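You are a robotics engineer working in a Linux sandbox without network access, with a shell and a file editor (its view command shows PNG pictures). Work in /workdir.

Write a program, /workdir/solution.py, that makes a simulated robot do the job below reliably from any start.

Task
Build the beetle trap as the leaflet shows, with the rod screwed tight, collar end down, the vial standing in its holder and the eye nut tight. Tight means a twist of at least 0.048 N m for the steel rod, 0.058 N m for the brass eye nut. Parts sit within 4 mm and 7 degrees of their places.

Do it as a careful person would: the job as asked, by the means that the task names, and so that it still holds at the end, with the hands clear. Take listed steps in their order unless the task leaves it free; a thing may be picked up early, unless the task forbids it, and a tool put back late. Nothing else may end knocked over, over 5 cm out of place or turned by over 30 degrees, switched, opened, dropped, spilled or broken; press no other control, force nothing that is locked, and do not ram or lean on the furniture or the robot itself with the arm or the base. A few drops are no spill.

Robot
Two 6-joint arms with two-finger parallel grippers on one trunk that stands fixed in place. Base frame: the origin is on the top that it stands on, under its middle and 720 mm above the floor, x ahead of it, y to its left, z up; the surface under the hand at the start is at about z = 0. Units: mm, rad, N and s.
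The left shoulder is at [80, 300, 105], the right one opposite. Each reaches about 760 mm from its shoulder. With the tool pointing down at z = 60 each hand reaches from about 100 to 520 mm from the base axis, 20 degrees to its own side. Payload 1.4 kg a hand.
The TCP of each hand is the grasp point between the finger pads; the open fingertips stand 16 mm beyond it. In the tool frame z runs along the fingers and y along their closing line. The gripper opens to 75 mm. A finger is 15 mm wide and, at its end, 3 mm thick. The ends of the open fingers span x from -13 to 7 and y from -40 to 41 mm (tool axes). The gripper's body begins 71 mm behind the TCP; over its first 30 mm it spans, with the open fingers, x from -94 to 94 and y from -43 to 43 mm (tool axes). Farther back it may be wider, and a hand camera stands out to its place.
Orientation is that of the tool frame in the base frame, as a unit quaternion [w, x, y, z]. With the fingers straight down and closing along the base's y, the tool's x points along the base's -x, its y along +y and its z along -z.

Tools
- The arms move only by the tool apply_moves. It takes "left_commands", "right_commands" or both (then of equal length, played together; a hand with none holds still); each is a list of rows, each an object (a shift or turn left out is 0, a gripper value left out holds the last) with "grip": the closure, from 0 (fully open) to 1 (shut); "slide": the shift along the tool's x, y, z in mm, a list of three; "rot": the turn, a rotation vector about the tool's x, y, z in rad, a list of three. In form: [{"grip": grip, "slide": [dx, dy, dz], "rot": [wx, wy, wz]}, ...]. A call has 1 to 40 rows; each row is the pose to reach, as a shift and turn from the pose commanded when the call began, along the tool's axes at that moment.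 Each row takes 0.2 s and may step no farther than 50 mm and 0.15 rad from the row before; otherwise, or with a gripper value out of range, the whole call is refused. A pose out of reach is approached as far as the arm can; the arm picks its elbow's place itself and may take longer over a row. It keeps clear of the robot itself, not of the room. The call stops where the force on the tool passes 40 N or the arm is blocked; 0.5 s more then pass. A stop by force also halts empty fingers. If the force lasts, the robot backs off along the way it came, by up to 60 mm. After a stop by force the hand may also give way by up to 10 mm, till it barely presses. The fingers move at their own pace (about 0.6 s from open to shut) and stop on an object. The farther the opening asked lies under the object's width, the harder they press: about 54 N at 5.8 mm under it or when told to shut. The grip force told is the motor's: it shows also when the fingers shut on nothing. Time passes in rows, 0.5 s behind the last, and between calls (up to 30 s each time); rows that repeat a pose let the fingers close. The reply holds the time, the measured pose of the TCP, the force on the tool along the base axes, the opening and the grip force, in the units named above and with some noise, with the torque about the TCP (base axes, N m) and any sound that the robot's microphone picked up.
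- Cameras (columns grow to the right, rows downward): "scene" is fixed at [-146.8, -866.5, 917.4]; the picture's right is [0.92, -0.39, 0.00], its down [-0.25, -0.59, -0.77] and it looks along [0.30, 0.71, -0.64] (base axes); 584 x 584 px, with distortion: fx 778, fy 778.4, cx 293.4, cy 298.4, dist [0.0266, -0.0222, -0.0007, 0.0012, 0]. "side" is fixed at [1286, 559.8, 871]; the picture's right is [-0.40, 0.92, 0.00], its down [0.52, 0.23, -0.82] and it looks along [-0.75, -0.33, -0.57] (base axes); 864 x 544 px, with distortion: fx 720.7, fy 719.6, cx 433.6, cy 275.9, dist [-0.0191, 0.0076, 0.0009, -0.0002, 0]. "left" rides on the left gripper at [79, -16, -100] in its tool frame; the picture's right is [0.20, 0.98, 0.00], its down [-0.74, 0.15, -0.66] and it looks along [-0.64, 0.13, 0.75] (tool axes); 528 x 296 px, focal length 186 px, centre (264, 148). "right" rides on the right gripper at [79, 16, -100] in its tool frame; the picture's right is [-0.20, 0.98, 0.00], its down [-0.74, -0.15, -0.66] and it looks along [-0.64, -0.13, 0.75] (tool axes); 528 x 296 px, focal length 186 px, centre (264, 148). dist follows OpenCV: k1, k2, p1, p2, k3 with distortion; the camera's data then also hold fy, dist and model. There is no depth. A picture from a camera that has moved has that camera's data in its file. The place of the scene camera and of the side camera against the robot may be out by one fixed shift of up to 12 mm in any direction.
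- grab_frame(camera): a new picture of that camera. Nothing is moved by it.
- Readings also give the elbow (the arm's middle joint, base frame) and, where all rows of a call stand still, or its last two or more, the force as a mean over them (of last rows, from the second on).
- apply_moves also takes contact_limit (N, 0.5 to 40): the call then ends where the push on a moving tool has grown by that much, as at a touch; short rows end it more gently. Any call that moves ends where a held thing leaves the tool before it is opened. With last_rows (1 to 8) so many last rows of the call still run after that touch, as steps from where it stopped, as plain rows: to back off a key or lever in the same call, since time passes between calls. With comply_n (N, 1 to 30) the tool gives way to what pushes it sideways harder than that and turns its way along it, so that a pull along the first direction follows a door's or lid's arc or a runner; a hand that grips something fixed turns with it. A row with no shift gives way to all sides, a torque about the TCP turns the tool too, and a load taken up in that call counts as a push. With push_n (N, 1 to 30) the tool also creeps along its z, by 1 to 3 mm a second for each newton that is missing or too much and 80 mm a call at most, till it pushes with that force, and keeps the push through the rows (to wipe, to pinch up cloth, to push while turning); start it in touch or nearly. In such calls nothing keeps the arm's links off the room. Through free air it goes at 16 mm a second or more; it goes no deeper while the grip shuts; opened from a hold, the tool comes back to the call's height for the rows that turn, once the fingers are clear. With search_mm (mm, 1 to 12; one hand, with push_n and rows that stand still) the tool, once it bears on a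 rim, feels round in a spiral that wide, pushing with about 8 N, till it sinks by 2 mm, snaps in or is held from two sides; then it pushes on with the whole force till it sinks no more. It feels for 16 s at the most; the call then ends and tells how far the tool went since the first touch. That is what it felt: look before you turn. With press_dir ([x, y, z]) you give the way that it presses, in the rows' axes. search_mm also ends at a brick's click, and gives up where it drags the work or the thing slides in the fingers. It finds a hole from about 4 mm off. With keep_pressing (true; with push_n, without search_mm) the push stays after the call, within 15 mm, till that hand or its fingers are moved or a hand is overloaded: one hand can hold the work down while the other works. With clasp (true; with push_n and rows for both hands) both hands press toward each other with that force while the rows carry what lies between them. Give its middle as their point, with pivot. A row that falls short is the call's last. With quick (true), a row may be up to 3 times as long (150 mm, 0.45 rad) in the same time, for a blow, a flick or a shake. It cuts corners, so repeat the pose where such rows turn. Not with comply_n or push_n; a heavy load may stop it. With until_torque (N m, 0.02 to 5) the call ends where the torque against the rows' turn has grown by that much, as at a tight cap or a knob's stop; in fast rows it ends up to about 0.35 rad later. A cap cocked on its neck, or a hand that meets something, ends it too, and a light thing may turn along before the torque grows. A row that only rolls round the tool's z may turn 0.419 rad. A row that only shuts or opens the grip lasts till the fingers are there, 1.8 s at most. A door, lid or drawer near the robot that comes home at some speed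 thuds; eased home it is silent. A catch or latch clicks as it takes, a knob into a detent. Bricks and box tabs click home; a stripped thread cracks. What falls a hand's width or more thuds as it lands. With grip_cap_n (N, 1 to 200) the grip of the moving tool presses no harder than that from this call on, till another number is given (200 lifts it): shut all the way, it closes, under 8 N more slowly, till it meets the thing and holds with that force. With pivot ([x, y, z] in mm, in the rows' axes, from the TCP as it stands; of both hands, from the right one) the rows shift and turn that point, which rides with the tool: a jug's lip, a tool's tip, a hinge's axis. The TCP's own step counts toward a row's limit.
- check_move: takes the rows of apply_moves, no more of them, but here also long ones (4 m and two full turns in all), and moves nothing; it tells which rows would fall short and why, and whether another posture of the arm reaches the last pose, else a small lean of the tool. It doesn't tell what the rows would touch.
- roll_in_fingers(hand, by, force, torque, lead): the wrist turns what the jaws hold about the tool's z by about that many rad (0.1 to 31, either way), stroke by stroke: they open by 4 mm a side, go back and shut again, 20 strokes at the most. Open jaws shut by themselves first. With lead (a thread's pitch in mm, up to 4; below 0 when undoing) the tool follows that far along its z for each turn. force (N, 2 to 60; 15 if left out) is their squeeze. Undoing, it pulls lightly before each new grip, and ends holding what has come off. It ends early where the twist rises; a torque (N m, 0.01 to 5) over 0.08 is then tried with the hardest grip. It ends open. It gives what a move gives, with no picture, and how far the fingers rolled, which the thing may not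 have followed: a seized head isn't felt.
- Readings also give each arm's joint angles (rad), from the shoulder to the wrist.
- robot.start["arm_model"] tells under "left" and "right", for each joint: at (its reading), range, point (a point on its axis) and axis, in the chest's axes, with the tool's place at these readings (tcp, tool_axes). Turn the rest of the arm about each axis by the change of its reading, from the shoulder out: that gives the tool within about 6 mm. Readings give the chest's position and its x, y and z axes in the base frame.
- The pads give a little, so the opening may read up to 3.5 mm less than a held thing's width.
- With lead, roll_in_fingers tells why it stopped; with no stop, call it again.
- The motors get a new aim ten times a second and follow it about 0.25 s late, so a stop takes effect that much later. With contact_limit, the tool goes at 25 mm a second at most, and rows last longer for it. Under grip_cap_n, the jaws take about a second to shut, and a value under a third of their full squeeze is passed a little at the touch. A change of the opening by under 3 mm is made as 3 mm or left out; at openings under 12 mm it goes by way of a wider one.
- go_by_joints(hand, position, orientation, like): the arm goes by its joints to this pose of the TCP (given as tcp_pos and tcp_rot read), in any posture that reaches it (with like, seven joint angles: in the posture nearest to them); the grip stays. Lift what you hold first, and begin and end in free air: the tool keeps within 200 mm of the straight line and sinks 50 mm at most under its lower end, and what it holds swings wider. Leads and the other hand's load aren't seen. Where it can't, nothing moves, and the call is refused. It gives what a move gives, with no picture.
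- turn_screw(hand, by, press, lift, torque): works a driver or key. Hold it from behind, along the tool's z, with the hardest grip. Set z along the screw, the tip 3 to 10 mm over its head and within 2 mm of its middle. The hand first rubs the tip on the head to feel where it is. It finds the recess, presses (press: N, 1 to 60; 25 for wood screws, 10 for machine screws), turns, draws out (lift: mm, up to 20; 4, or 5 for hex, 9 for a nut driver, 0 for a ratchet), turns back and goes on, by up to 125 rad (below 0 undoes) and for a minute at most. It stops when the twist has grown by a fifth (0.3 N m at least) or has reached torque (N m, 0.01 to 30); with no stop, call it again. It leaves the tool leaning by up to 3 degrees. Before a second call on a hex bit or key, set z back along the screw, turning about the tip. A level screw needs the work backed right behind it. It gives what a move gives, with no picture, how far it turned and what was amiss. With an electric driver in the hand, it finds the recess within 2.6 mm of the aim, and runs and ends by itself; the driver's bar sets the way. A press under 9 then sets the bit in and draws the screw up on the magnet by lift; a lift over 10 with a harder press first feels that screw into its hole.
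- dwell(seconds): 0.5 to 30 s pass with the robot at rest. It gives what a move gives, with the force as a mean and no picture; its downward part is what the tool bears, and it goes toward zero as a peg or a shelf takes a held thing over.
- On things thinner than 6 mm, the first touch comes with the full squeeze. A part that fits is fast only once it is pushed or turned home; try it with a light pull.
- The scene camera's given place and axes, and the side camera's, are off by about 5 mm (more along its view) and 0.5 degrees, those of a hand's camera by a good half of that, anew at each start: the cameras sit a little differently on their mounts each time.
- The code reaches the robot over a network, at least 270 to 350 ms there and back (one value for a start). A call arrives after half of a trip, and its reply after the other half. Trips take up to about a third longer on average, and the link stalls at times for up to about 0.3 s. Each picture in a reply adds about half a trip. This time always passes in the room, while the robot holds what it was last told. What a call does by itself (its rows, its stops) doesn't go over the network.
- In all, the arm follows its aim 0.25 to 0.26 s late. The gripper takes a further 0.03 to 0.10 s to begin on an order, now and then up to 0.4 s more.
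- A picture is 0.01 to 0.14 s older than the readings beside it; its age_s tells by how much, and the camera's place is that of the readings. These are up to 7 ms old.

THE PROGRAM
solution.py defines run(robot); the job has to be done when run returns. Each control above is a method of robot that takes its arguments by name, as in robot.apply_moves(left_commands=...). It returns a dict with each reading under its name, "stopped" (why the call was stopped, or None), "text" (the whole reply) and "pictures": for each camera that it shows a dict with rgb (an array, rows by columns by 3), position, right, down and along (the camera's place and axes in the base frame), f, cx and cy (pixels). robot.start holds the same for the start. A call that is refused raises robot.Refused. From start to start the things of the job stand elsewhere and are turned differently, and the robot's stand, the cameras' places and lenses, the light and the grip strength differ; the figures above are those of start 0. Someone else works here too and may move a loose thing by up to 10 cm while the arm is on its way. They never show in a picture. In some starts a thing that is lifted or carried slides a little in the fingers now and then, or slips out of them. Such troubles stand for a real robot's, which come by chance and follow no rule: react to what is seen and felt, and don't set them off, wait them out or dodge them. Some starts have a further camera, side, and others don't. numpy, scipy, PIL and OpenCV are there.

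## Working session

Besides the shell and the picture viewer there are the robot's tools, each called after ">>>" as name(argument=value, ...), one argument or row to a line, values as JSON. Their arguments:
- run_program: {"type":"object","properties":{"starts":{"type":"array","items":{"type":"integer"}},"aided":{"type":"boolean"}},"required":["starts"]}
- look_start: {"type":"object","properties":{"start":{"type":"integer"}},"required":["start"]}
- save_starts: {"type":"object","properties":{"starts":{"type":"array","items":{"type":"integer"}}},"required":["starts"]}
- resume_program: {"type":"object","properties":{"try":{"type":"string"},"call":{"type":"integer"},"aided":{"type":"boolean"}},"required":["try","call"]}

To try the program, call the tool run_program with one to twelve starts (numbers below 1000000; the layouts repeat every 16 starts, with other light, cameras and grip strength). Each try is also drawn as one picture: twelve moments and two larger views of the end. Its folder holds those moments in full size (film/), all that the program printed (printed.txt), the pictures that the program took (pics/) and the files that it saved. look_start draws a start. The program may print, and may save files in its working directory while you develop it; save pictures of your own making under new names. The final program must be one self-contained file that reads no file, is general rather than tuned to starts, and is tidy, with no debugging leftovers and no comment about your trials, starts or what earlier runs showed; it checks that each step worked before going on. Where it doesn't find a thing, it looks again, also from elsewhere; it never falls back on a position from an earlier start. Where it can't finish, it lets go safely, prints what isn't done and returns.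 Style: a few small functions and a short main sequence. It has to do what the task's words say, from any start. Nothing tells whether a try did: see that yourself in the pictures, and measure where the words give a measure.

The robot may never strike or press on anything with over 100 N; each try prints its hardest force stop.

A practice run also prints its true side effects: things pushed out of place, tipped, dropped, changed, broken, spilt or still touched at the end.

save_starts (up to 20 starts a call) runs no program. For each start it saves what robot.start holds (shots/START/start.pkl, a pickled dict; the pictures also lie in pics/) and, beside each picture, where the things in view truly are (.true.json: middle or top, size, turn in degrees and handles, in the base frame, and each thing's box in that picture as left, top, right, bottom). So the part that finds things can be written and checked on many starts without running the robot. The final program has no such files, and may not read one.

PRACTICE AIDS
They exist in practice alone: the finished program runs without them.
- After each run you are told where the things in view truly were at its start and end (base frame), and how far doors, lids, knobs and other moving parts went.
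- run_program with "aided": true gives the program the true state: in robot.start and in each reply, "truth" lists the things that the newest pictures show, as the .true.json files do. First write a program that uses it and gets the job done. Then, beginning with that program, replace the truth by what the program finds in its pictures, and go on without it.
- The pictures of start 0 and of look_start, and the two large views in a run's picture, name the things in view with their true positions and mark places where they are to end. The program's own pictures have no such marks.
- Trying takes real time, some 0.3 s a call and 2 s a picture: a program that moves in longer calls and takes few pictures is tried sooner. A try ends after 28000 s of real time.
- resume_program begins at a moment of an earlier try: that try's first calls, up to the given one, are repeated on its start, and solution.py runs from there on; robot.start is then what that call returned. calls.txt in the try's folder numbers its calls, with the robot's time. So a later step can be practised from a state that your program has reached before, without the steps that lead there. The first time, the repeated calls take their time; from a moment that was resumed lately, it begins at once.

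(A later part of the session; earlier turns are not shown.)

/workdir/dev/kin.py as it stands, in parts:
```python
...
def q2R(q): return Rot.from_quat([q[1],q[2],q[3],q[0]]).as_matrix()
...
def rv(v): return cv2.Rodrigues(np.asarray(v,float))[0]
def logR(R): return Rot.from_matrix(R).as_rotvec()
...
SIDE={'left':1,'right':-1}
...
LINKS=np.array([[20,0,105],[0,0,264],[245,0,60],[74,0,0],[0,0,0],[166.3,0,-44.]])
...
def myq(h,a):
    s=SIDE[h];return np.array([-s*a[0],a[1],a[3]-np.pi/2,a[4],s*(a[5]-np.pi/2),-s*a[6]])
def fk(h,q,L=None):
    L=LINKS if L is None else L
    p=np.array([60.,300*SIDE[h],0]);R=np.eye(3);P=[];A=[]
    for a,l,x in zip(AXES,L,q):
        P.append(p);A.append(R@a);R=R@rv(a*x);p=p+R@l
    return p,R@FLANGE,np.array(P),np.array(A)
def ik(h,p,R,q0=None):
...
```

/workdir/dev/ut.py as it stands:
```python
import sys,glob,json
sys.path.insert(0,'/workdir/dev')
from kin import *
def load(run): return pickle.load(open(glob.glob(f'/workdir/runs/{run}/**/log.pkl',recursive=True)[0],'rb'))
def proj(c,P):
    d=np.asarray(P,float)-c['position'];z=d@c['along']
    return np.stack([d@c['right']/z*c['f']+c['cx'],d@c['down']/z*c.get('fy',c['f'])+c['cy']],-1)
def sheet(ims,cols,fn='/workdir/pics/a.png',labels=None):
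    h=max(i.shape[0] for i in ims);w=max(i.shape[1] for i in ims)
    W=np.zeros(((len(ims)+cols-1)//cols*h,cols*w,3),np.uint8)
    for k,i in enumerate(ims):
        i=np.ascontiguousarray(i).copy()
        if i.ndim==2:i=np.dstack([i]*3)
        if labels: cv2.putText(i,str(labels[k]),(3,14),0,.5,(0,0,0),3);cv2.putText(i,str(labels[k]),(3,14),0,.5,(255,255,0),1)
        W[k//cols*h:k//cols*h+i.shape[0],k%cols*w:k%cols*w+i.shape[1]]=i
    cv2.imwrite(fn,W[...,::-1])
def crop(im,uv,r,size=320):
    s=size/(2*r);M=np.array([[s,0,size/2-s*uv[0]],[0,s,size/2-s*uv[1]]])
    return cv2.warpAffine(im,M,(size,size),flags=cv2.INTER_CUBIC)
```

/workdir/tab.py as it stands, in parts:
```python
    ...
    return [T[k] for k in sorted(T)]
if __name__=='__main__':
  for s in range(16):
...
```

View /workdir/pics/a.png

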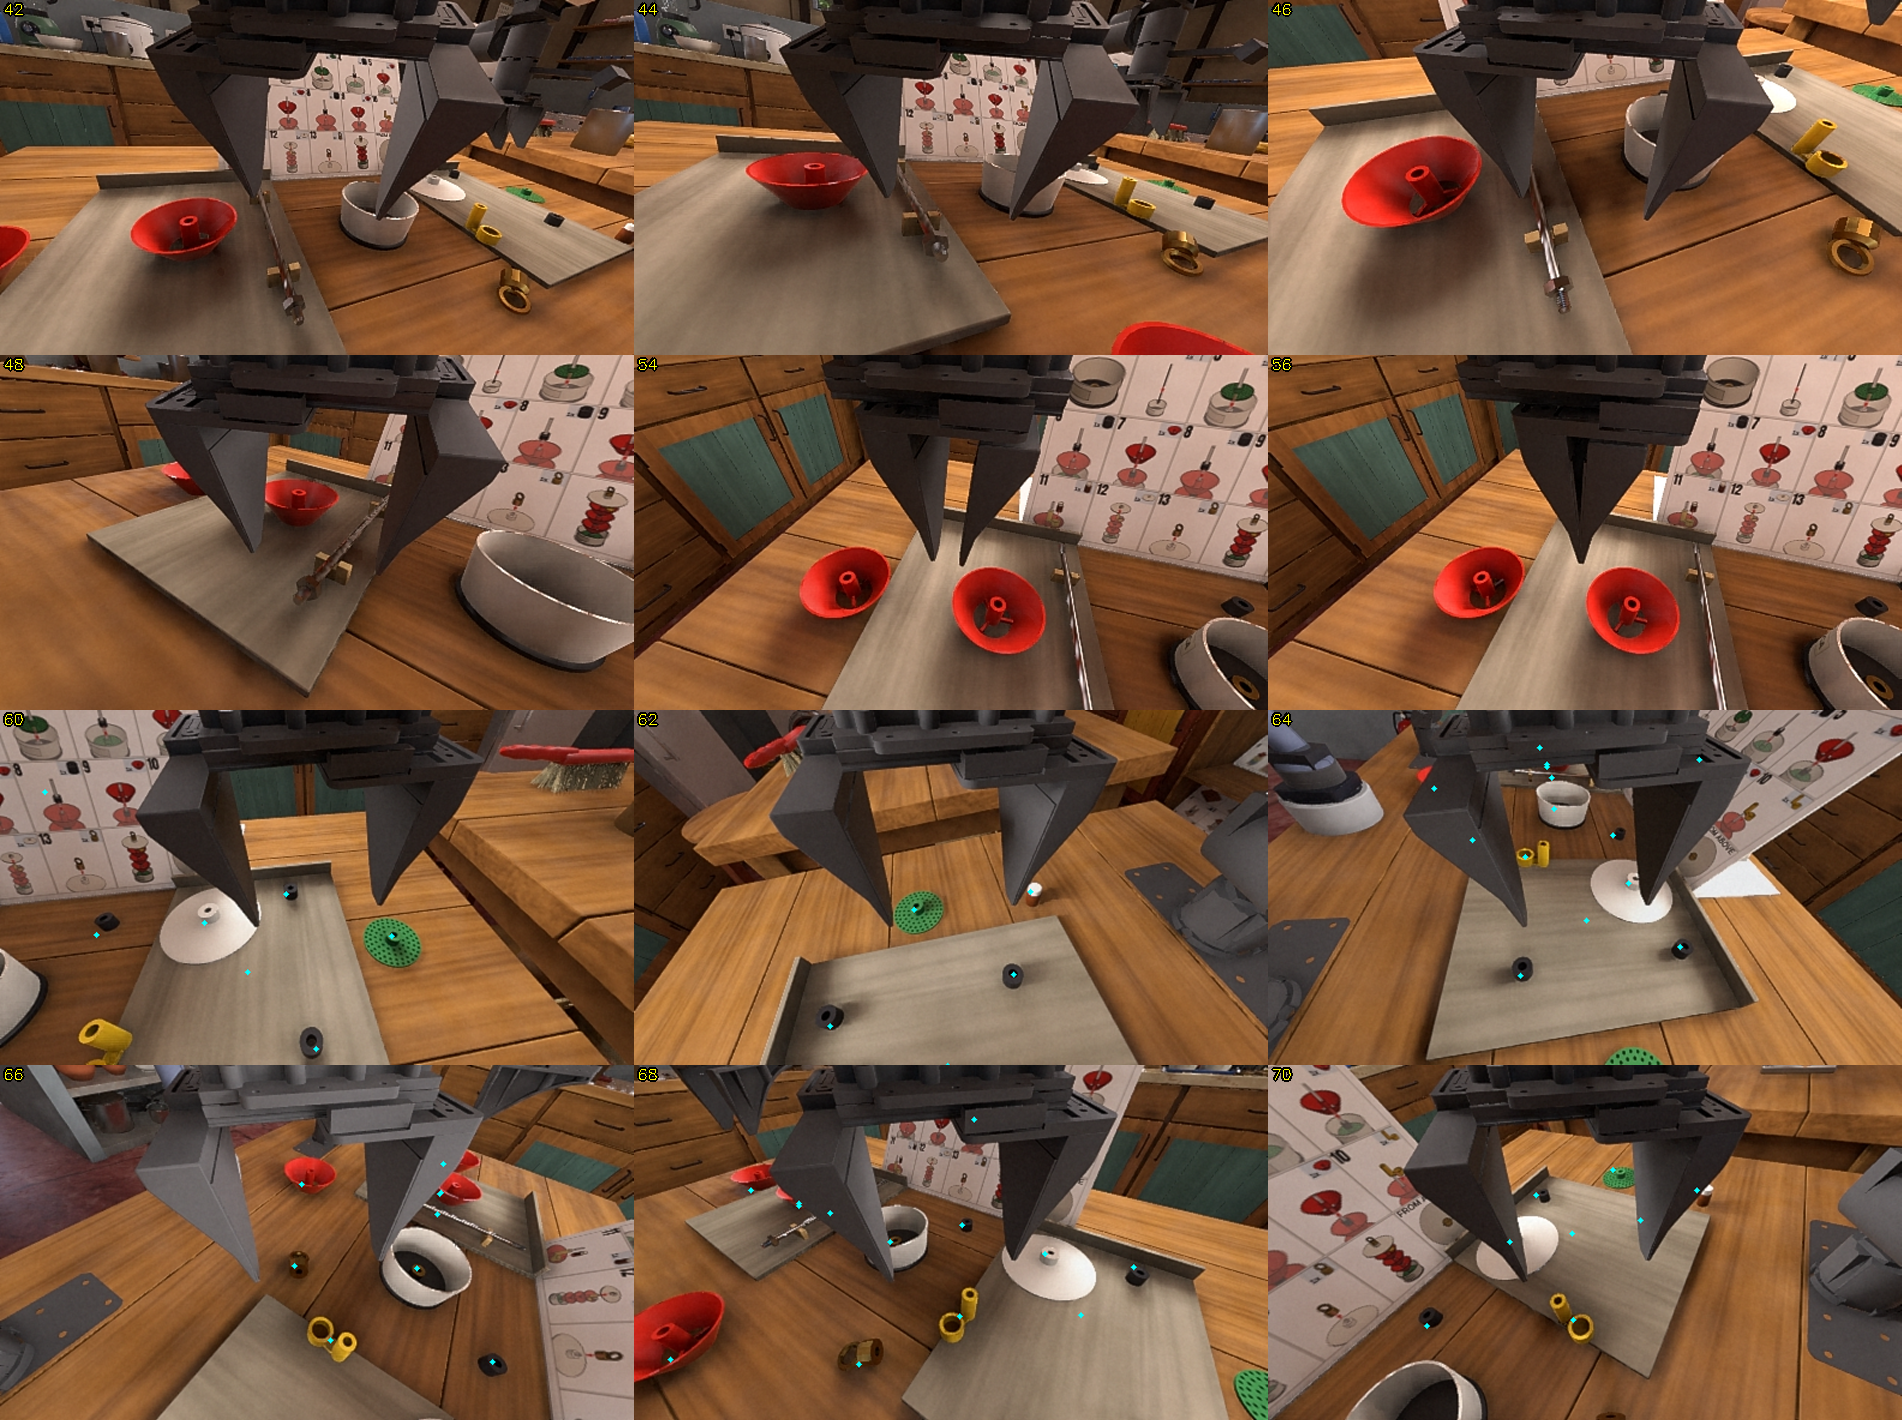

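```bash
cd /workdir; cat > /tmp/a.py <<'E'
from ut import *
from scipy.optimize import least_squares
D=[e for r in ('004_start0','004_start12','004_start13') for e in load(r) if e['kind']=='pic']
def mk(x): return np.array([[x[0],0,x[1]],[0,0,x[2]],[x[3],0,x[4]],[x[5],0,0],[0,0,x[8]],[x[6],x[9],x[7]]])
r=least_squares(lambda x:np.concatenate([fk(e['h'],e['q'],mk(x))[0]-e['p'] for e in D]),[20,105,264,245,60,74,166,-44,0,0])
print(r.x,r.fun.std())
print(np.array([deg(logR(fk(e['h'],e['q'])[1].T@e['R'])) for e in D]).mean(0))
np.set_printoptions(precision=4)
for run in ('004_start0','004_start12','004_start13'):
  for h in SIDE:
    E=[e for e in load(run) if e['kind']=='pic' and e['h']==h]
    P=np.array([e['R'].T@(e['c']['position']-e['p']) for e in E]);Q=np.array([e['R'].T@np.c_[e['c']['right'],e['c']['down'],e['c']['along']] for e in E])
    print(h,P.mean(0),P.std(0),logR(Q.mean(0)),Q.mean(0)[:,2])
# tracking errors in joint space
L=load('004_start0')
for e in L[:47]:
    if e['kind']=='move':
        h=e['h'];q=myq(h,e['d'][h+'_joint angles']);LINKS[:]=mk(r.x);qc=ik(h,e['cp'],e['cR'],q)[0]
        P,Q,C,A=fk(h,q);J=np.c_[np.cross(A,P-C)/1000,A]
        print((1000*(qc-q)).round(1),(J@np.r_[e['d'][h+'_contact_force'],e['d'][h+'_wrist_torque']]).round(2))
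E
./py /tmp/a.py
```

```text
[ 20.31 105.17 263.98 244.87  59.79  73.83 166.38 -44.02  -0.12  -0.01] 0.2201819905447746
[ 0.    0.01 -0.  ]
left [  78.5751  -16.8775 -100.4502] [0.6882 0.5345 0.2328] [-0.5998 -0.4883  1.3036] [-0.6433  0.1333  0.7539]
right [ 78.9137  15.8155 -99.8903] [0.5868 0.4277 0.2538] [-0.5154 -0.6322  1.6895] [-0.6432 -0.1327  0.7541]
left [  78.1446  -16.6816 -100.279 ] [0.5188 0.6856 0.2147] [-0.5998 -0.4879  1.3031] [-0.643   0.1337  0.7541]
right [ 78.3241  16.0542 -99.8819] [0.5429 0.6067 0.3037] [-0.5149 -0.6323  1.6896] [-0.6429 -0.133   0.7543]
left [  78.23    -16.191  -100.2086] [0.4382 0.458  0.4161] [-0.6004 -0.4879  1.3028] [-0.6433  0.1342  0.7538]
right [ 78.4994  16.555  -99.9112] [0.3273 0.394  0.3027] [-0.5157 -0.6321  1.689 ] [-0.6433 -0.1323  0.7541]
[ 3.  -1.   3.3 -4.  -0.2  3. ] [ 0.08  0.1  -0.22 -0.35  0.02  0.04]
[ 3.5 -2.   5.6 -3.5 -5.6 -3. ] [ 0.08 -0.35 -1.44 -0.92 -0.09 -0.07]
[-7.5 -1.9  0.5 -0.5  3.2  1. ] [-0.02  0.65  2.04  1.14 -0.27 -0.31]
[-0.6  0.1 -1.5 -0.5  2.2  3. ] [-0.15  0.15  0.09 -0.02 -0.12 -0.05]
[  3.9   4.6 -11.7   6.1  -2.2  -3. ] [-0.23 -0.42 -0.41  0.11 -0.17  0.02]
[ 5.3 -7.   4.6 -0.5 -3.6 -3. ] [ 0.29 -0.54 -2.22 -1.43 -0.14 -0.28]
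[ 1.9 -2.   1.3  3.2 -2.9  9.8] [ 0.32 -0.29 -0.81 -0.35  0.08 -0.04]
[-8.8 -1.9  1.3 -0.8  4.4  1.3] [-0.1   0.45  1.33  0.66 -0.26 -0.24]
[ -0.4   8.6 -14.7   5.1  -3.2  -9. ] [-0.12  0.7   2.6   1.62 -0.1   0.07]
[-4.1 -6.9  3.1 -1.   1.8 -2. ] [ 0.36 -0.78 -1.65 -0.91  0.11 -0.01]
[-7.1 -6.1  1.5 -0.4  4.7 -2. ] [-0.07 -0.84 -2.32 -1.34  0.   -0.03]
[  0.9  10.  -13.3   7.9  -2.2   0. ] [0.71 1.49 3.82 2.83 0.29 0.15]
[-4.4 -5.9  3.8 -5.1  8.2 -5.5] [-0.14 -0.45 -1.34 -0.84 -0.07 -0.05]
[ 4.9 -5.9 -7.9  3.  -7.2  3. ] [0.45 1.62 2.03 0.56 0.24 0.02]
[-2.1 -5.9  3.8  5.4  1.8 -3. ] [-0.18 -0.5  -1.72 -1.13 -0.07 -0.04]
[  0.9 -10.4   6.1  -0.7   1.8  -2. ] [ 0.1  -0.58 -1.41 -0.68  0.09  0.03]
[ 2.9 10.2 -8.   3.5 -3.2  0. ] [ 0.19  1.34  3.52  2.44 -0.06 -0.08]
[ 0.2 -2.   2.5 -2.1  3.7 -2.1] [-0.06 -0.42 -0.92 -0.37  0.01  0.08]
[ -0.1   0.1 -12.3   8.4   1.8   3. ] [-0.25  1.34  2.64  1.26 -0.1  -0.1 ]
[-0.1 -3.4  3.6  7.  -3.2  5. ] [ 0.45 -0.5  -1.56 -0.95  0.32  0.19]
[-2.1 -6.3  8.3 -7.1  1.8  2. ] [ 0.03 -0.64 -1.51 -0.7   0.05 -0.03]
[ 4.9  2.5 -1.1 -0.8 -3.2  2. ] [0.05 1.07 2.64 1.44 0.05 0.06]
[-0.6 -6.5  5.5 -4.6  2.  -6. ] [ 0.32  0.08 -1.   -1.06  0.23 -0.07]
[ 4.9 -1.4 -6.3  7.  -9.2  2. ] [-0.11  0.11 -0.34 -0.43 -0.12 -0.07]
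[ 5.9 -8.3  6.6  5.  -3.2 -2. ] [-0.56 -0.42 -1.47 -1.   -0.49 -0.25]
```

```bash
cd /workdir; cat > /tmp/a.py <<'E'
from ut import *
np.set_printoptions(precision=4)
for h in SIDE:
    P=[];Q=[]
    for s in range(16):
        d=pickle.load(open(f'shots/{s}/start.pkl','rb'));c=d['pictures'][h];m=d['arm_model'][h]
        R=q2R(d[h+'_tcp_rot'])
        P.append(R.T@(c['position']-d[h+'_tcp_pos']));Q.append(logR(R.T@np.c_[c['right'],c['down'],c['along']]))
    print(np.mean(P,0),np.std(P,0),np.mean(Q,0),rv(np.mean(Q,0)).T)
L=load('004_start13')
E=[e for e in L if e['kind']=='pic']
sift=cv2.SIFT_create(contrastThreshold=.02,edgeThreshold=12)
ims=[]
for e in E[1:9:3]+E[31:39:3]:
    g=cv2.cvtColor(e['c']['rgb'],cv2.COLOR_RGB2GRAY)
    k=sift.detect(g);print(len(k))
    c=e['c'];xs,ys=np.meshgrid(np.arange(650,-50,-1.5),np.arange(650,-650,-1.5),indexing='ij')
    P=np.dstack([xs,ys,0*xs]);uv=proj(c,P).astype('f4');uv[(P-c['position'])@c['along']<10]=-9
    ims.append(cv2.remap(c['rgb'],uv,None,cv2.INTER_CUBIC))
sheet(ims,2)
E
./py /tmp/a.py
```

```text
[  78.4169  -16.538  -100.3899] [0.5064 0.6834 0.1509] [-0.5997 -0.4876  1.3035] [[ 0.2032  0.9791 -0.0002]
 [-0.7386  0.1531 -0.6566]
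 [-0.6428  0.1336  0.7543]]
[ 78.5013  16.4336 -99.9518] [0.5476 0.415  0.2428] [-0.5144 -0.6328  1.6898] [[-0.203   0.9792  0.0005]
 [-0.7386 -0.1528 -0.6565]
 [-0.6428 -0.1336  0.7543]]
665
604
729
736
758
838
```

View /workdir/pics/a.png

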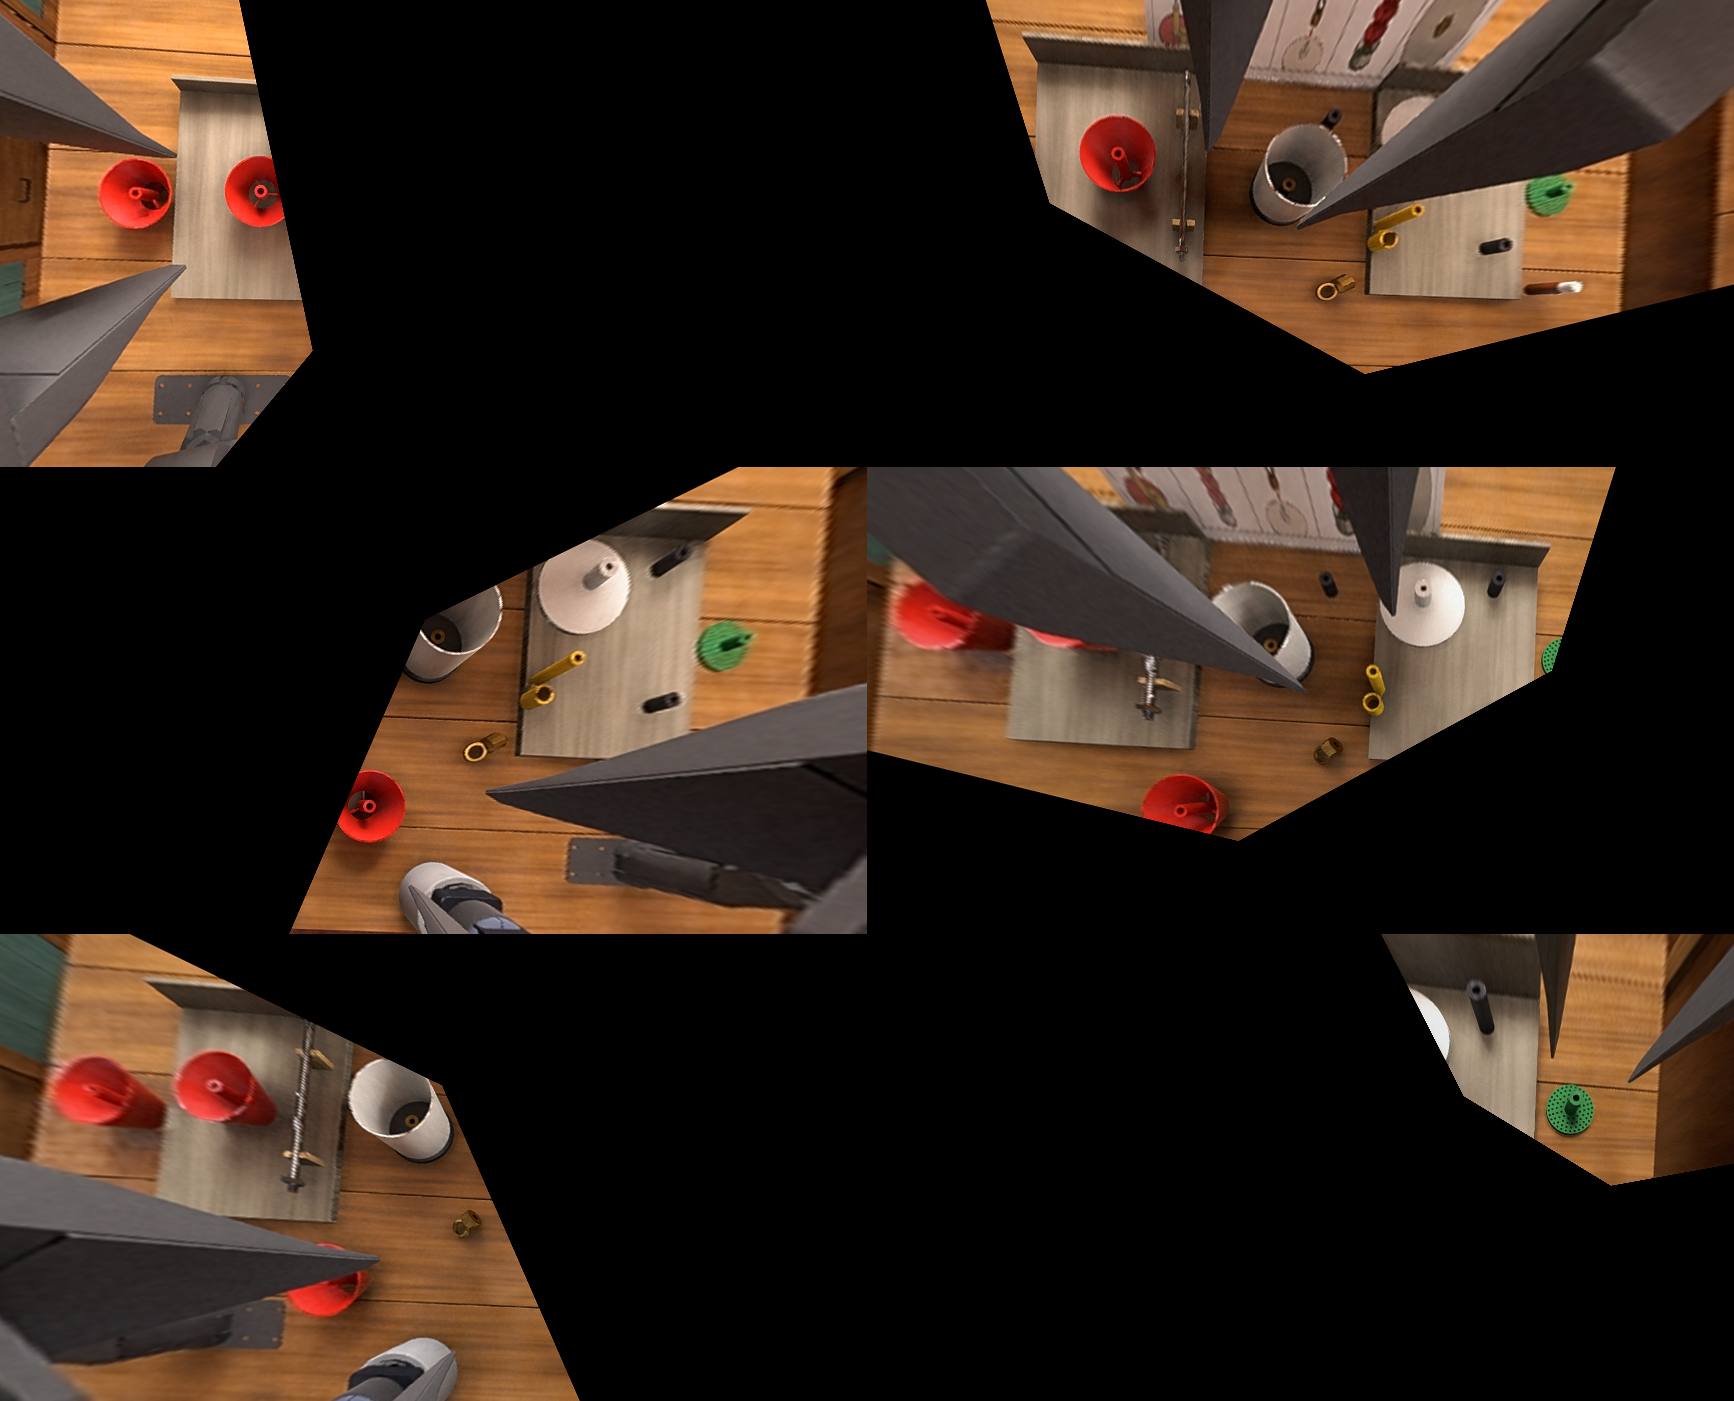

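```bash
cd /workdir; sed -i 's/^LINKS=.*/LINKS=np.array([[20.2,0,105.1],[0,0,264],[244.9,0,59.8],[73.8,0,0],[0,0,0],[166.4,0,-44.1]])/' dev/kin.py; cat > dev/ba0.py <<'E'
from ut import *
import scipy.sparse as sp, scipy.sparse.linalg as sl
def mount(h):
    s=SIDE[h]
    return np.array([78.5,-16.5*s,-100.1]),Rot.from_matrix(np.array([[.2031*s,.9792,0],[-.7386,.153*s,-.6565],[-.6428,.1336*s,.7543]]).T).as_matrix()
F=186.4
def feats(im,h):
    S=260.
    a,b=np.meshgrid(np.arange(-280,280)/S/2,np.arange(-185,185)/S/2);w=1-a*a-b*b
    u,v=(2*a/w*F+263.5).astype('f4'),(2*b/w*F+147.5).astype('f4')
    g=cv2.cvtColor(im,cv2.COLOR_RGB2GRAY);g=cv2.createCLAHE(2.,(6,4)).apply(g)
    m=np.full(g.shape,255,np.uint8);m[:3]=0;m[-3:]=0;m[:,:3]=0;m[:,-3:]=0
    poly=np.array([[212,98],[222,110],[212,235],[295,245],[300,120],[325,120],[415,235],[415,296],[90,296],[90,200]])
    if h=='right':poly[:,0]=528-poly[:,0]
    cv2.fillPoly(m,[poly],0)
    k,d=cv2.SIFT_create(contrastThreshold=.015,edgeThreshold=10,enable_precise_upscale=True).detectAndCompute(cv2.remap(g,u,v,cv2.INTER_CUBIC,borderMode=cv2.BORDER_REPLICATE),cv2.remap(m,u,v,cv2.INTER_NEAREST))
    p=(np.array([x.pt for x in k])-[280,185])/S/2;w=1-(p**2).sum(1)
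    r=np.c_[2*p,w];r/=norm(r,axis=1)[:,None]
    return r,np.sqrt(d/d.sum(1)[:,None]),np.array([x.size for x in k])
def skew(v):
    S=np.zeros(v.shape[:-1]+(3,3));S[...,0,1]=-v[...,2];S[...,0,2]=v[...,1];S[...,1,2]=-v[...,0];return S-np.swapaxes(S,-1,-2)
def cam(h,q,m):
    p,R,C,A=fk(h,q);t,Q=mount(h)
    c=p+R@(t+m[:3]);Rc=R@rv(m[3:])@Q
    J=np.c_[np.cross(A,c-C),A].T;M=np.zeros((6,6));M[:3,:3]=R;M[3:,3:]=R
    return c,Rc,J,M
def match(E,Fe,cams,tol):
    out=[]
    for i in range(len(E)):
        for j in range(i):
            (ci,Ri),(cj,Rj)=cams[i][:2],cams[j][:2]
            b=cj-ci
            if norm(b)<25 or norm(b)>350 or Ri[:,2]@Rj[:,2]<.2: continue
            S=Fe[i][1]@Fe[j][1].T
            k=S.argmax(1);top=np.partition(S,-2,axis=1)[:,-2:]
            ok=((1-top[:,1])<.64*(1-top[:,0]))&(S.argmax(0)[k]==np.arange(len(k)))&(Fe[i][2]<10)
            a=np.nonzero(ok)[0];k=k[a]
            ri=Fe[i][0][a]@Ri.T;rj=Fe[j][0][k]@Rj.T;b=b/norm(b)
            e=(np.cross(b,ri)*rj).sum(1)/np.sqrt((np.cross(b,ri)**2).sum(1)+(np.cross(b,rj)**2).sum(1))
            ok=(abs(e)<tol)&(ri@b-rj@b>-tol)
            if ok.sum()>=8: out.append((i,j,a[ok],k[ok]))
    return out
def solve(run):
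    L=load(run);E=[];
    for n,e in enumerate(L):
        if e['kind']=='pic' and e['tag']!='grip' and e['h'] in SIDE:
            e['n']=n;c=e['c'];t,Q=mount(e['h']);R=np.c_[c['right'],c['down'],c['along']]@Q.T
            e['qc']=ik(e['h'],c['position']-R@t,R,e['q'])[0];E.append(e)
    Fe=[feats(e['c']['rgb'],e['h']) for e in E];N=len(E)
    hi=np.array([e['h']=='right' for e in E])*1
    x=np.zeros(24+6*N)
    def cams(): return [cam(e['h'],e['qc']+x[12*k:12*k+6]+x[24+6*i:30+6*i],x[12*k+6:12*k+12]) for i,(e,k) in enumerate(zip(E,hi))]
    def Gm(C):
        G=np.zeros((6*N,len(x)))
        for i,k in enumerate(hi):
            G[6*i:6*i+6,12*k:12*k+6]=G[6*i:6*i+6,24+6*i:30+6*i]=C[i][2];G[6*i:6*i+6,12*k+6:12*k+12]=C[i][3]
        return G
    sig=np.r_[np.tile([.04]*6+[3]*3+[.006]*3,2),[.015]*6*N]
    M=match(E,Fe,cams(),.08)
    I=np.concatenate([[i]*len(a) for i,j,a,b in M]);Jx=np.concatenate([[j]*len(a) for i,j,a,b in M])
    ra=np.concatenate([Fe[i][0][a] for i,j,a,b in M]);rb=np.concatenate([Fe[j][0][b] for i,j,a,b in M])
    for s in [.03,.02,.01,.01,.005,.005,.003,.003,.002,.002]:
        C=cams();c=np.array([k[0] for k in C]);R=np.array([k[1] for k in C])
        a=np.einsum('nij,nj->ni',R[I],ra);b=np.einsum('nij,nj->ni',R[Jx],rb);t=c[Jx]-c[I]
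        den=np.sqrt((np.cross(t,a)**2).sum(1)+(np.cross(t,b)**2).sum(1))[:,None]
        ab=np.cross(a,b)/den;e=(ab*t).sum(1);ab-=t*(e/(t*t).sum(1))[:,None]
        V=np.c_[-ab,np.cross(a,np.cross(b,t))/den,ab,np.cross(b,np.cross(t,a))/den]
        w=1/np.sqrt(1+(e/s)**2)/s
        A=sp.csr_matrix(((V*w[:,None]).ravel(),(np.repeat(np.arange(len(e)),12),np.c_[6*I[:,None]+np.arange(6),6*Jx[:,None]+np.arange(6)].ravel())),shape=(len(e),6*N));G=Gm(C)
        x-=np.linalg.solve(G.T@(A.T@A).toarray()@G+np.diag(sig**-2.),G.T@(A.T@(e*w))+x/sig**2)
    print('pairs',len(M),'matches',len(e),'median px',np.median(abs(e))*F)
    # tracks
    M=match(E,Fe,cams(),.005);off=np.cumsum([0]+[len(f[0]) for f in Fe])
    a=np.concatenate([off[i]+a for i,j,a,b in M]);b=np.concatenate([off[j]+b for i,j,a,b in M])
    n,lab=sp.csgraph.connected_components(sp.coo_matrix((np.ones(len(a)),(a,b)),shape=(off[-1],)*2),directed=False)
    img=np.repeat(np.arange(N),np.diff(off));rays=np.concatenate([f[0] for f in Fe])
    C=cams();c=np.array([k[0] for k in C]);R=np.array([k[1] for k in C]);P=[];ob=[]
    for l in np.nonzero(np.bincount(lab)>=3)[0]:
        o=np.nonzero(lab==l)[0];d=np.einsum('nij,nj->ni',R[img[o]],rays[o]);Pm=np.eye(3)-d[:,:,None]*d[:,None]
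        if np.linalg.eigvalsh(Pm.mean(0))[0]<.0005: continue
        p=np.linalg.solve(Pm.sum(0),np.einsum('nij,nj->i',Pm,c[img[o]]));v=p-c[img[o]]
        if ((v*d).sum(1)/norm(v,axis=1)).min()>np.cos(.03): ob+=[(len(P),k) for k in o];P.append(p)
    P=np.array(P);pi,o=np.array(ob).T;I=img[o];r=rays[o];intr=np.zeros(4)
    uv=r[:,:2]/r[:,2:]
    for it,s in enumerate([3,2,1,1,.7,.7,.5,.5,.5,.5]):
        C=cams();c=np.array([k[0] for k in C]);R=np.array([k[1] for k in C])
        v=P[pi]-c[I];l=np.einsum('nji,nj->ni',R[I],v);pr=l[:,:2]/l[:,2:]
        Ji=F*np.stack([uv,uv*(uv**2).sum(1)[:,None],uv*0+[1,0],uv*0+[0,1]],-1)
        e=F*(pr-uv)+Ji@intr
        D=np.zeros((len(e),2,3));D[:,0,0]=D[:,1,1]=1;D[:,:,2]=-pr;D=F*D/l[:,2,None,None]@R[I].transpose(0,2,1)
        w=(1/np.sqrt(1+(e**2).sum(1)/s**2)/s)[:,None,None]
        Jc=np.concatenate([-D,D@skew(v),Ji],2)*w;rows=np.arange(2*len(e)).reshape(-1,2,1)
        cols=np.c_[6*I[:,None]+np.arange(6),np.tile(6*N+np.arange(4),(len(e),1))]
        A=sp.csr_matrix((Jc.ravel(),(np.broadcast_to(rows,Jc.shape).ravel(),np.broadcast_to(cols[:,None],Jc.shape).ravel())),shape=(2*len(e),6*N+4))
        B=sp.csr_matrix(((D*w).ravel(),(np.broadcast_to(rows,D.shape).ravel(),np.broadcast_to((3*pi[:,None]+np.arange(3))[:,None],D.shape).ravel())))
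        H=np.zeros((len(P),3,3));np.add.at(H,pi,(D*w).transpose(0,2,1)@(D*w));Hi=sp.block_diag(np.linalg.inv(H+1e-7*np.eye(3))).tocsr()
        ew=(e*w[:,0]).ravel();W=A.T@B
        S=(A.T@A-W@Hi@W.T).toarray();g=A.T@ew-W@(Hi@(B.T@ew))
        G=sp.block_diag([Gm(C),np.eye(4)]).toarray();sg=np.r_[sig,.02,.02,.02,.02]
        dx=-np.linalg.solve(G.T@S@G+np.diag(sg**-2.),G.T@g+np.r_[x,intr]/sg**2)
        x+=dx[:-4];intr+=dx[-4:];P-=(Hi@(B.T@ew+W.T@(G@dx))).reshape(-1,3)
    print('points',len(P),'obs',len(e),'median',np.median(norm(e,axis=1)),'intr',intr*[100,100,F,F])
    return E,x,P,np.bincount(I,minlength=N),cams()
if __name__=='__main__':
  for run in sys.argv[1:]:
    t=time.time();E,x,P,cnt,C=solve(run);print(time.time()-t)
    for k in (0,12):print('off',deg(x[k:k+6]),'mount',x[k+6:k+9],deg(x[k+9:k+12]))
    T=P[(abs(P[:,2])<25)&(abs(P[:,1])<600)&(P[:,0]<520)&(P[:,0]>0)];print(np.histogram(T[:,2],np.arange(-20,25,2))[0])
    for e,c in zip(E,C): e['true']=c[:2]
    pickle.dump((E,x,P,cnt),open(f'/tmp/ba_{run}.pkl','wb'))
E
./py dev/ba0.py 004_start13 004_start0 004_start12; cat > /tmp/a.py <<'E'
from ut import *
E,x,P,cnt=pickle.load(open('/tmp/ba_004_start13.pkl','rb'))
for i,e in enumerate(E[:26]): print(e['n'],cnt[i],e['qc'],deg(x[24+6*i:30+6*i]))
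E
./py /tmp/a.py
```

```text
pairs 576 matches 18000 median px 0.26644656306130676
points 1398 obs 6001 median 0.2383021638981819 intr [ 0.43  0.11 -0.    0.22]
20.709165811538696
off [ 0.46  0.55  0.27 -0.7  -2.21 -1.54] mount [ 0.43 -1.63 -0.63] [-0.1  -0.03  0.01]
off [-0.02  0.73 -0.09  0.41 -0.76 -2.64] mount [ 2.8   1.51 -1.1 ] [-0.07  0.   -0.09]
[ 1  1  2  1  3 17 50 75 93 81 70 51 31 22  5  6 11  5  7  3  6  7]
pairs 616 matches 15839 median px 0.33026943955261795
points 1211 obs 5021 median 0.25564299549872627 intr [0.29 0.1  0.02 0.4 ]
20.527701139450073
off [0.38 0.22 0.66 0.24 0.3  4.03] mount [ 0.16  0.93 -0.24] [-0.24 -0.08  0.06]
off [-0.33  0.68  0.67 -1.27  3.01 -2.15] mount [-0.66 -3.18 -3.91] [ 0.15 -0.43  0.04]
[  0   1   3   1   4  14  35  85 104  65  41  27  48  24  11   7   7   5   5   6   5   5]
pairs 540 matches 17435 median px 0.2412852077989289
points 1291 obs 5761 median 0.24364900130010347 intr [ 0.42  0.12 -0.12  0.11]
22.353479623794556
off [-1.2   0.67 -0.45 -2.69 -0.78  1.03] mount [-3.4   2.16 -0.26] [ 0.04  0.09 -0.02]
off [-1.65  0.33  0.32 -0.22  0.75 -2.87] mount [-3.24 -2.33  2.26] [ 0.12  0.07 -0.01]
[ 2  2  3  3  1 19 27 42 64 64 32 20 30 13 13  5  3  6  8  8  8  7]
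1 99 [-0.    0.09  0.05  1.35 -0.   -0.  ] [-0.11  0.   -0.03 -0.06  0.07 -0.11]
3 34 [ 0.17 -0.11  0.27  1.28 -0.02 -1.4 ] [ 0.1  -0.19  0.11 -0.14  0.09  0.25]
5 31 [-0.17 -0.11  0.27  1.27  0.02  1.39] [ 0.4   0.15 -0.18 -0.1  -0.3   0.21]
7 59 [-0.87 -0.12  0.27  1.28  0.02  1.41] [ 0.24  0.01 -0.13 -0.01 -0.21  0.15]
9 124 [-0.7   0.03  0.11  1.29  0.    0.  ] [-0.09 -0.01 -0.01 -0.02  0.03  0.07]
11 108 [-0.52 -0.11  0.27  1.28 -0.02 -1.39] [ 0.07 -0.06 -0.06  0.04  0.03  0.38]
13 35 [-1.16 -0.2   0.33  1.3  -0.02 -0.73] [ 0.05 -0.02 -0.17  0.11  0.1  -0.25]
15 41 [-1.45 -0.2   0.33  1.31  0.01  0.72] [-0.07  0.04  0.06 -0.18  0.2  -0.46]
17 109 [0.18 0.03 0.11 1.29 0.   0.  ] [-0.27  0.08 -0.13 -0.03  0.24 -0.16]
19 197 [-0.74  0.26 -0.05  0.92 -0.    0.  ] [ 0.06  0.06  0.05  0.08 -0.01 -0.  ]
21 143 [-0.74  0.21  0.24  0.59 -0.    0.  ] [-0.01  0.03  0.16 -0.02  0.03 -0.07]
23 95 [-0.78  0.41 -0.07  1.01  0.27 -0.87] [ 0.01  0.17 -0.07  0.04 -0.2  -0.04]
26 99 [ 0.37 -0.05  0.3   0.89  0.01 -0.  ] [-0.31  0.12 -0.17  0.15  0.21 -0.22]
28 54 [ 0.37 -0.08  0.62  0.51  0.    0.  ] [-0.46 -0.31 -0.15  0.55  0.22 -0.42]
30 55 [ 0.37  0.54 -0.21  1.23 -0.   -0.  ] [ 0.   -0.    0.22 -0.34  0.13 -0.03]
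32 51 [ 0.33  0.11  0.38  0.86  0.27 -0.88] [ 0.2  -0.1   0.04 -0.08 -0.25  0.28]
35 150 [-1.06  0.6  -0.55  1.07 -0.   -0.  ] [ 0.01  0.17  0.12  0.02 -0.09 -0.02]
37 114 [-1.06  0.51 -0.15  0.69 -0.   -0.  ] [-0.12  0.15  0.2  -0.07  0.02 -0.05]
39 96 [-1.08  0.76 -0.61  1.2   0.27 -0.87] [-0.02  0.16  0.07  0.05 -0.2  -0.15]
42 121 [-0.58 -0.37  0.55  0.96  0.01  0.  ] [ 0.12 -0.1  -0.03  0.1  -0.11  0.22]
44 61 [-0.58 -0.44  0.87  0.62 -0.    0.  ] [ 0.23 -0.11  0.17 -0.12 -0.19  0.24]
46 48 [-0.58  0.21  0.24  1.11 -0.    0.  ] [-0.09 -0.09  0.09 -0.23  0.13 -0.06]
48 78 [-0.63 -0.21  0.67  0.9   0.27 -0.89] [ 0.11 -0.08 -0.12  0.16 -0.26  0.02]
60 238 [ 0.    0.08  0.06  1.34  0.   -0.  ] [ 0.05  0.03 -0.14  0.03  0.05 -0.07]
62 139 [-0.17 -0.11  0.27  1.28  0.02  1.39] [ 0.16  0.01 -0.12 -0.16 -0.09 -0.03]
64 77 [ 0.17 -0.12  0.28  1.27 -0.02 -1.4 ] [-0.26 -0.06  0.14 -0.3   0.09 -0.03]
```

```bash
cd /workdir; cat > /tmp/a.py <<'E'
from ut import *
ims=[];lb=[];A=[];B=[];C=[]
for run in ('004_start0','004_start12','004_start13'):
    E,x,P,cnt=pickle.load(open(f'/tmp/ba_{run}.pkl','rb'))
    for e in E:
        c=dict(e['c']);c['position']=e['true'][0];c['right'],c['down'],c['along']=e['true'][1].T
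        for t in e['truth']:
            for nm,off,lst in (('nut',0,A),('rod',-108,B),('rod',108,C)):
                if t['name'].endswith(nm):
                    p=np.array(t['centre'])+[off,0,0];d=(p-c['position'])@c['along'];uv=proj(c,p)
                    if d>20 and 20<uv[0]<508 and 20<uv[1]<(110 if 90<uv[0]<430 else 280): lst.append((d,run[9:]+':%d'%e['n'],crop(c['rgb'],uv,32*186/d,300)[::-1,::-1]))
for lst,n in ((A,12),(B,4),(C,2)):
    for d,l,i in sorted(lst,key=lambda a:a[0])[:n]: ims.append(i);lb.append(l)
sheet(ims,6,labels=lb)
E
./py /tmp/a.py
```

```text
(no output)
```

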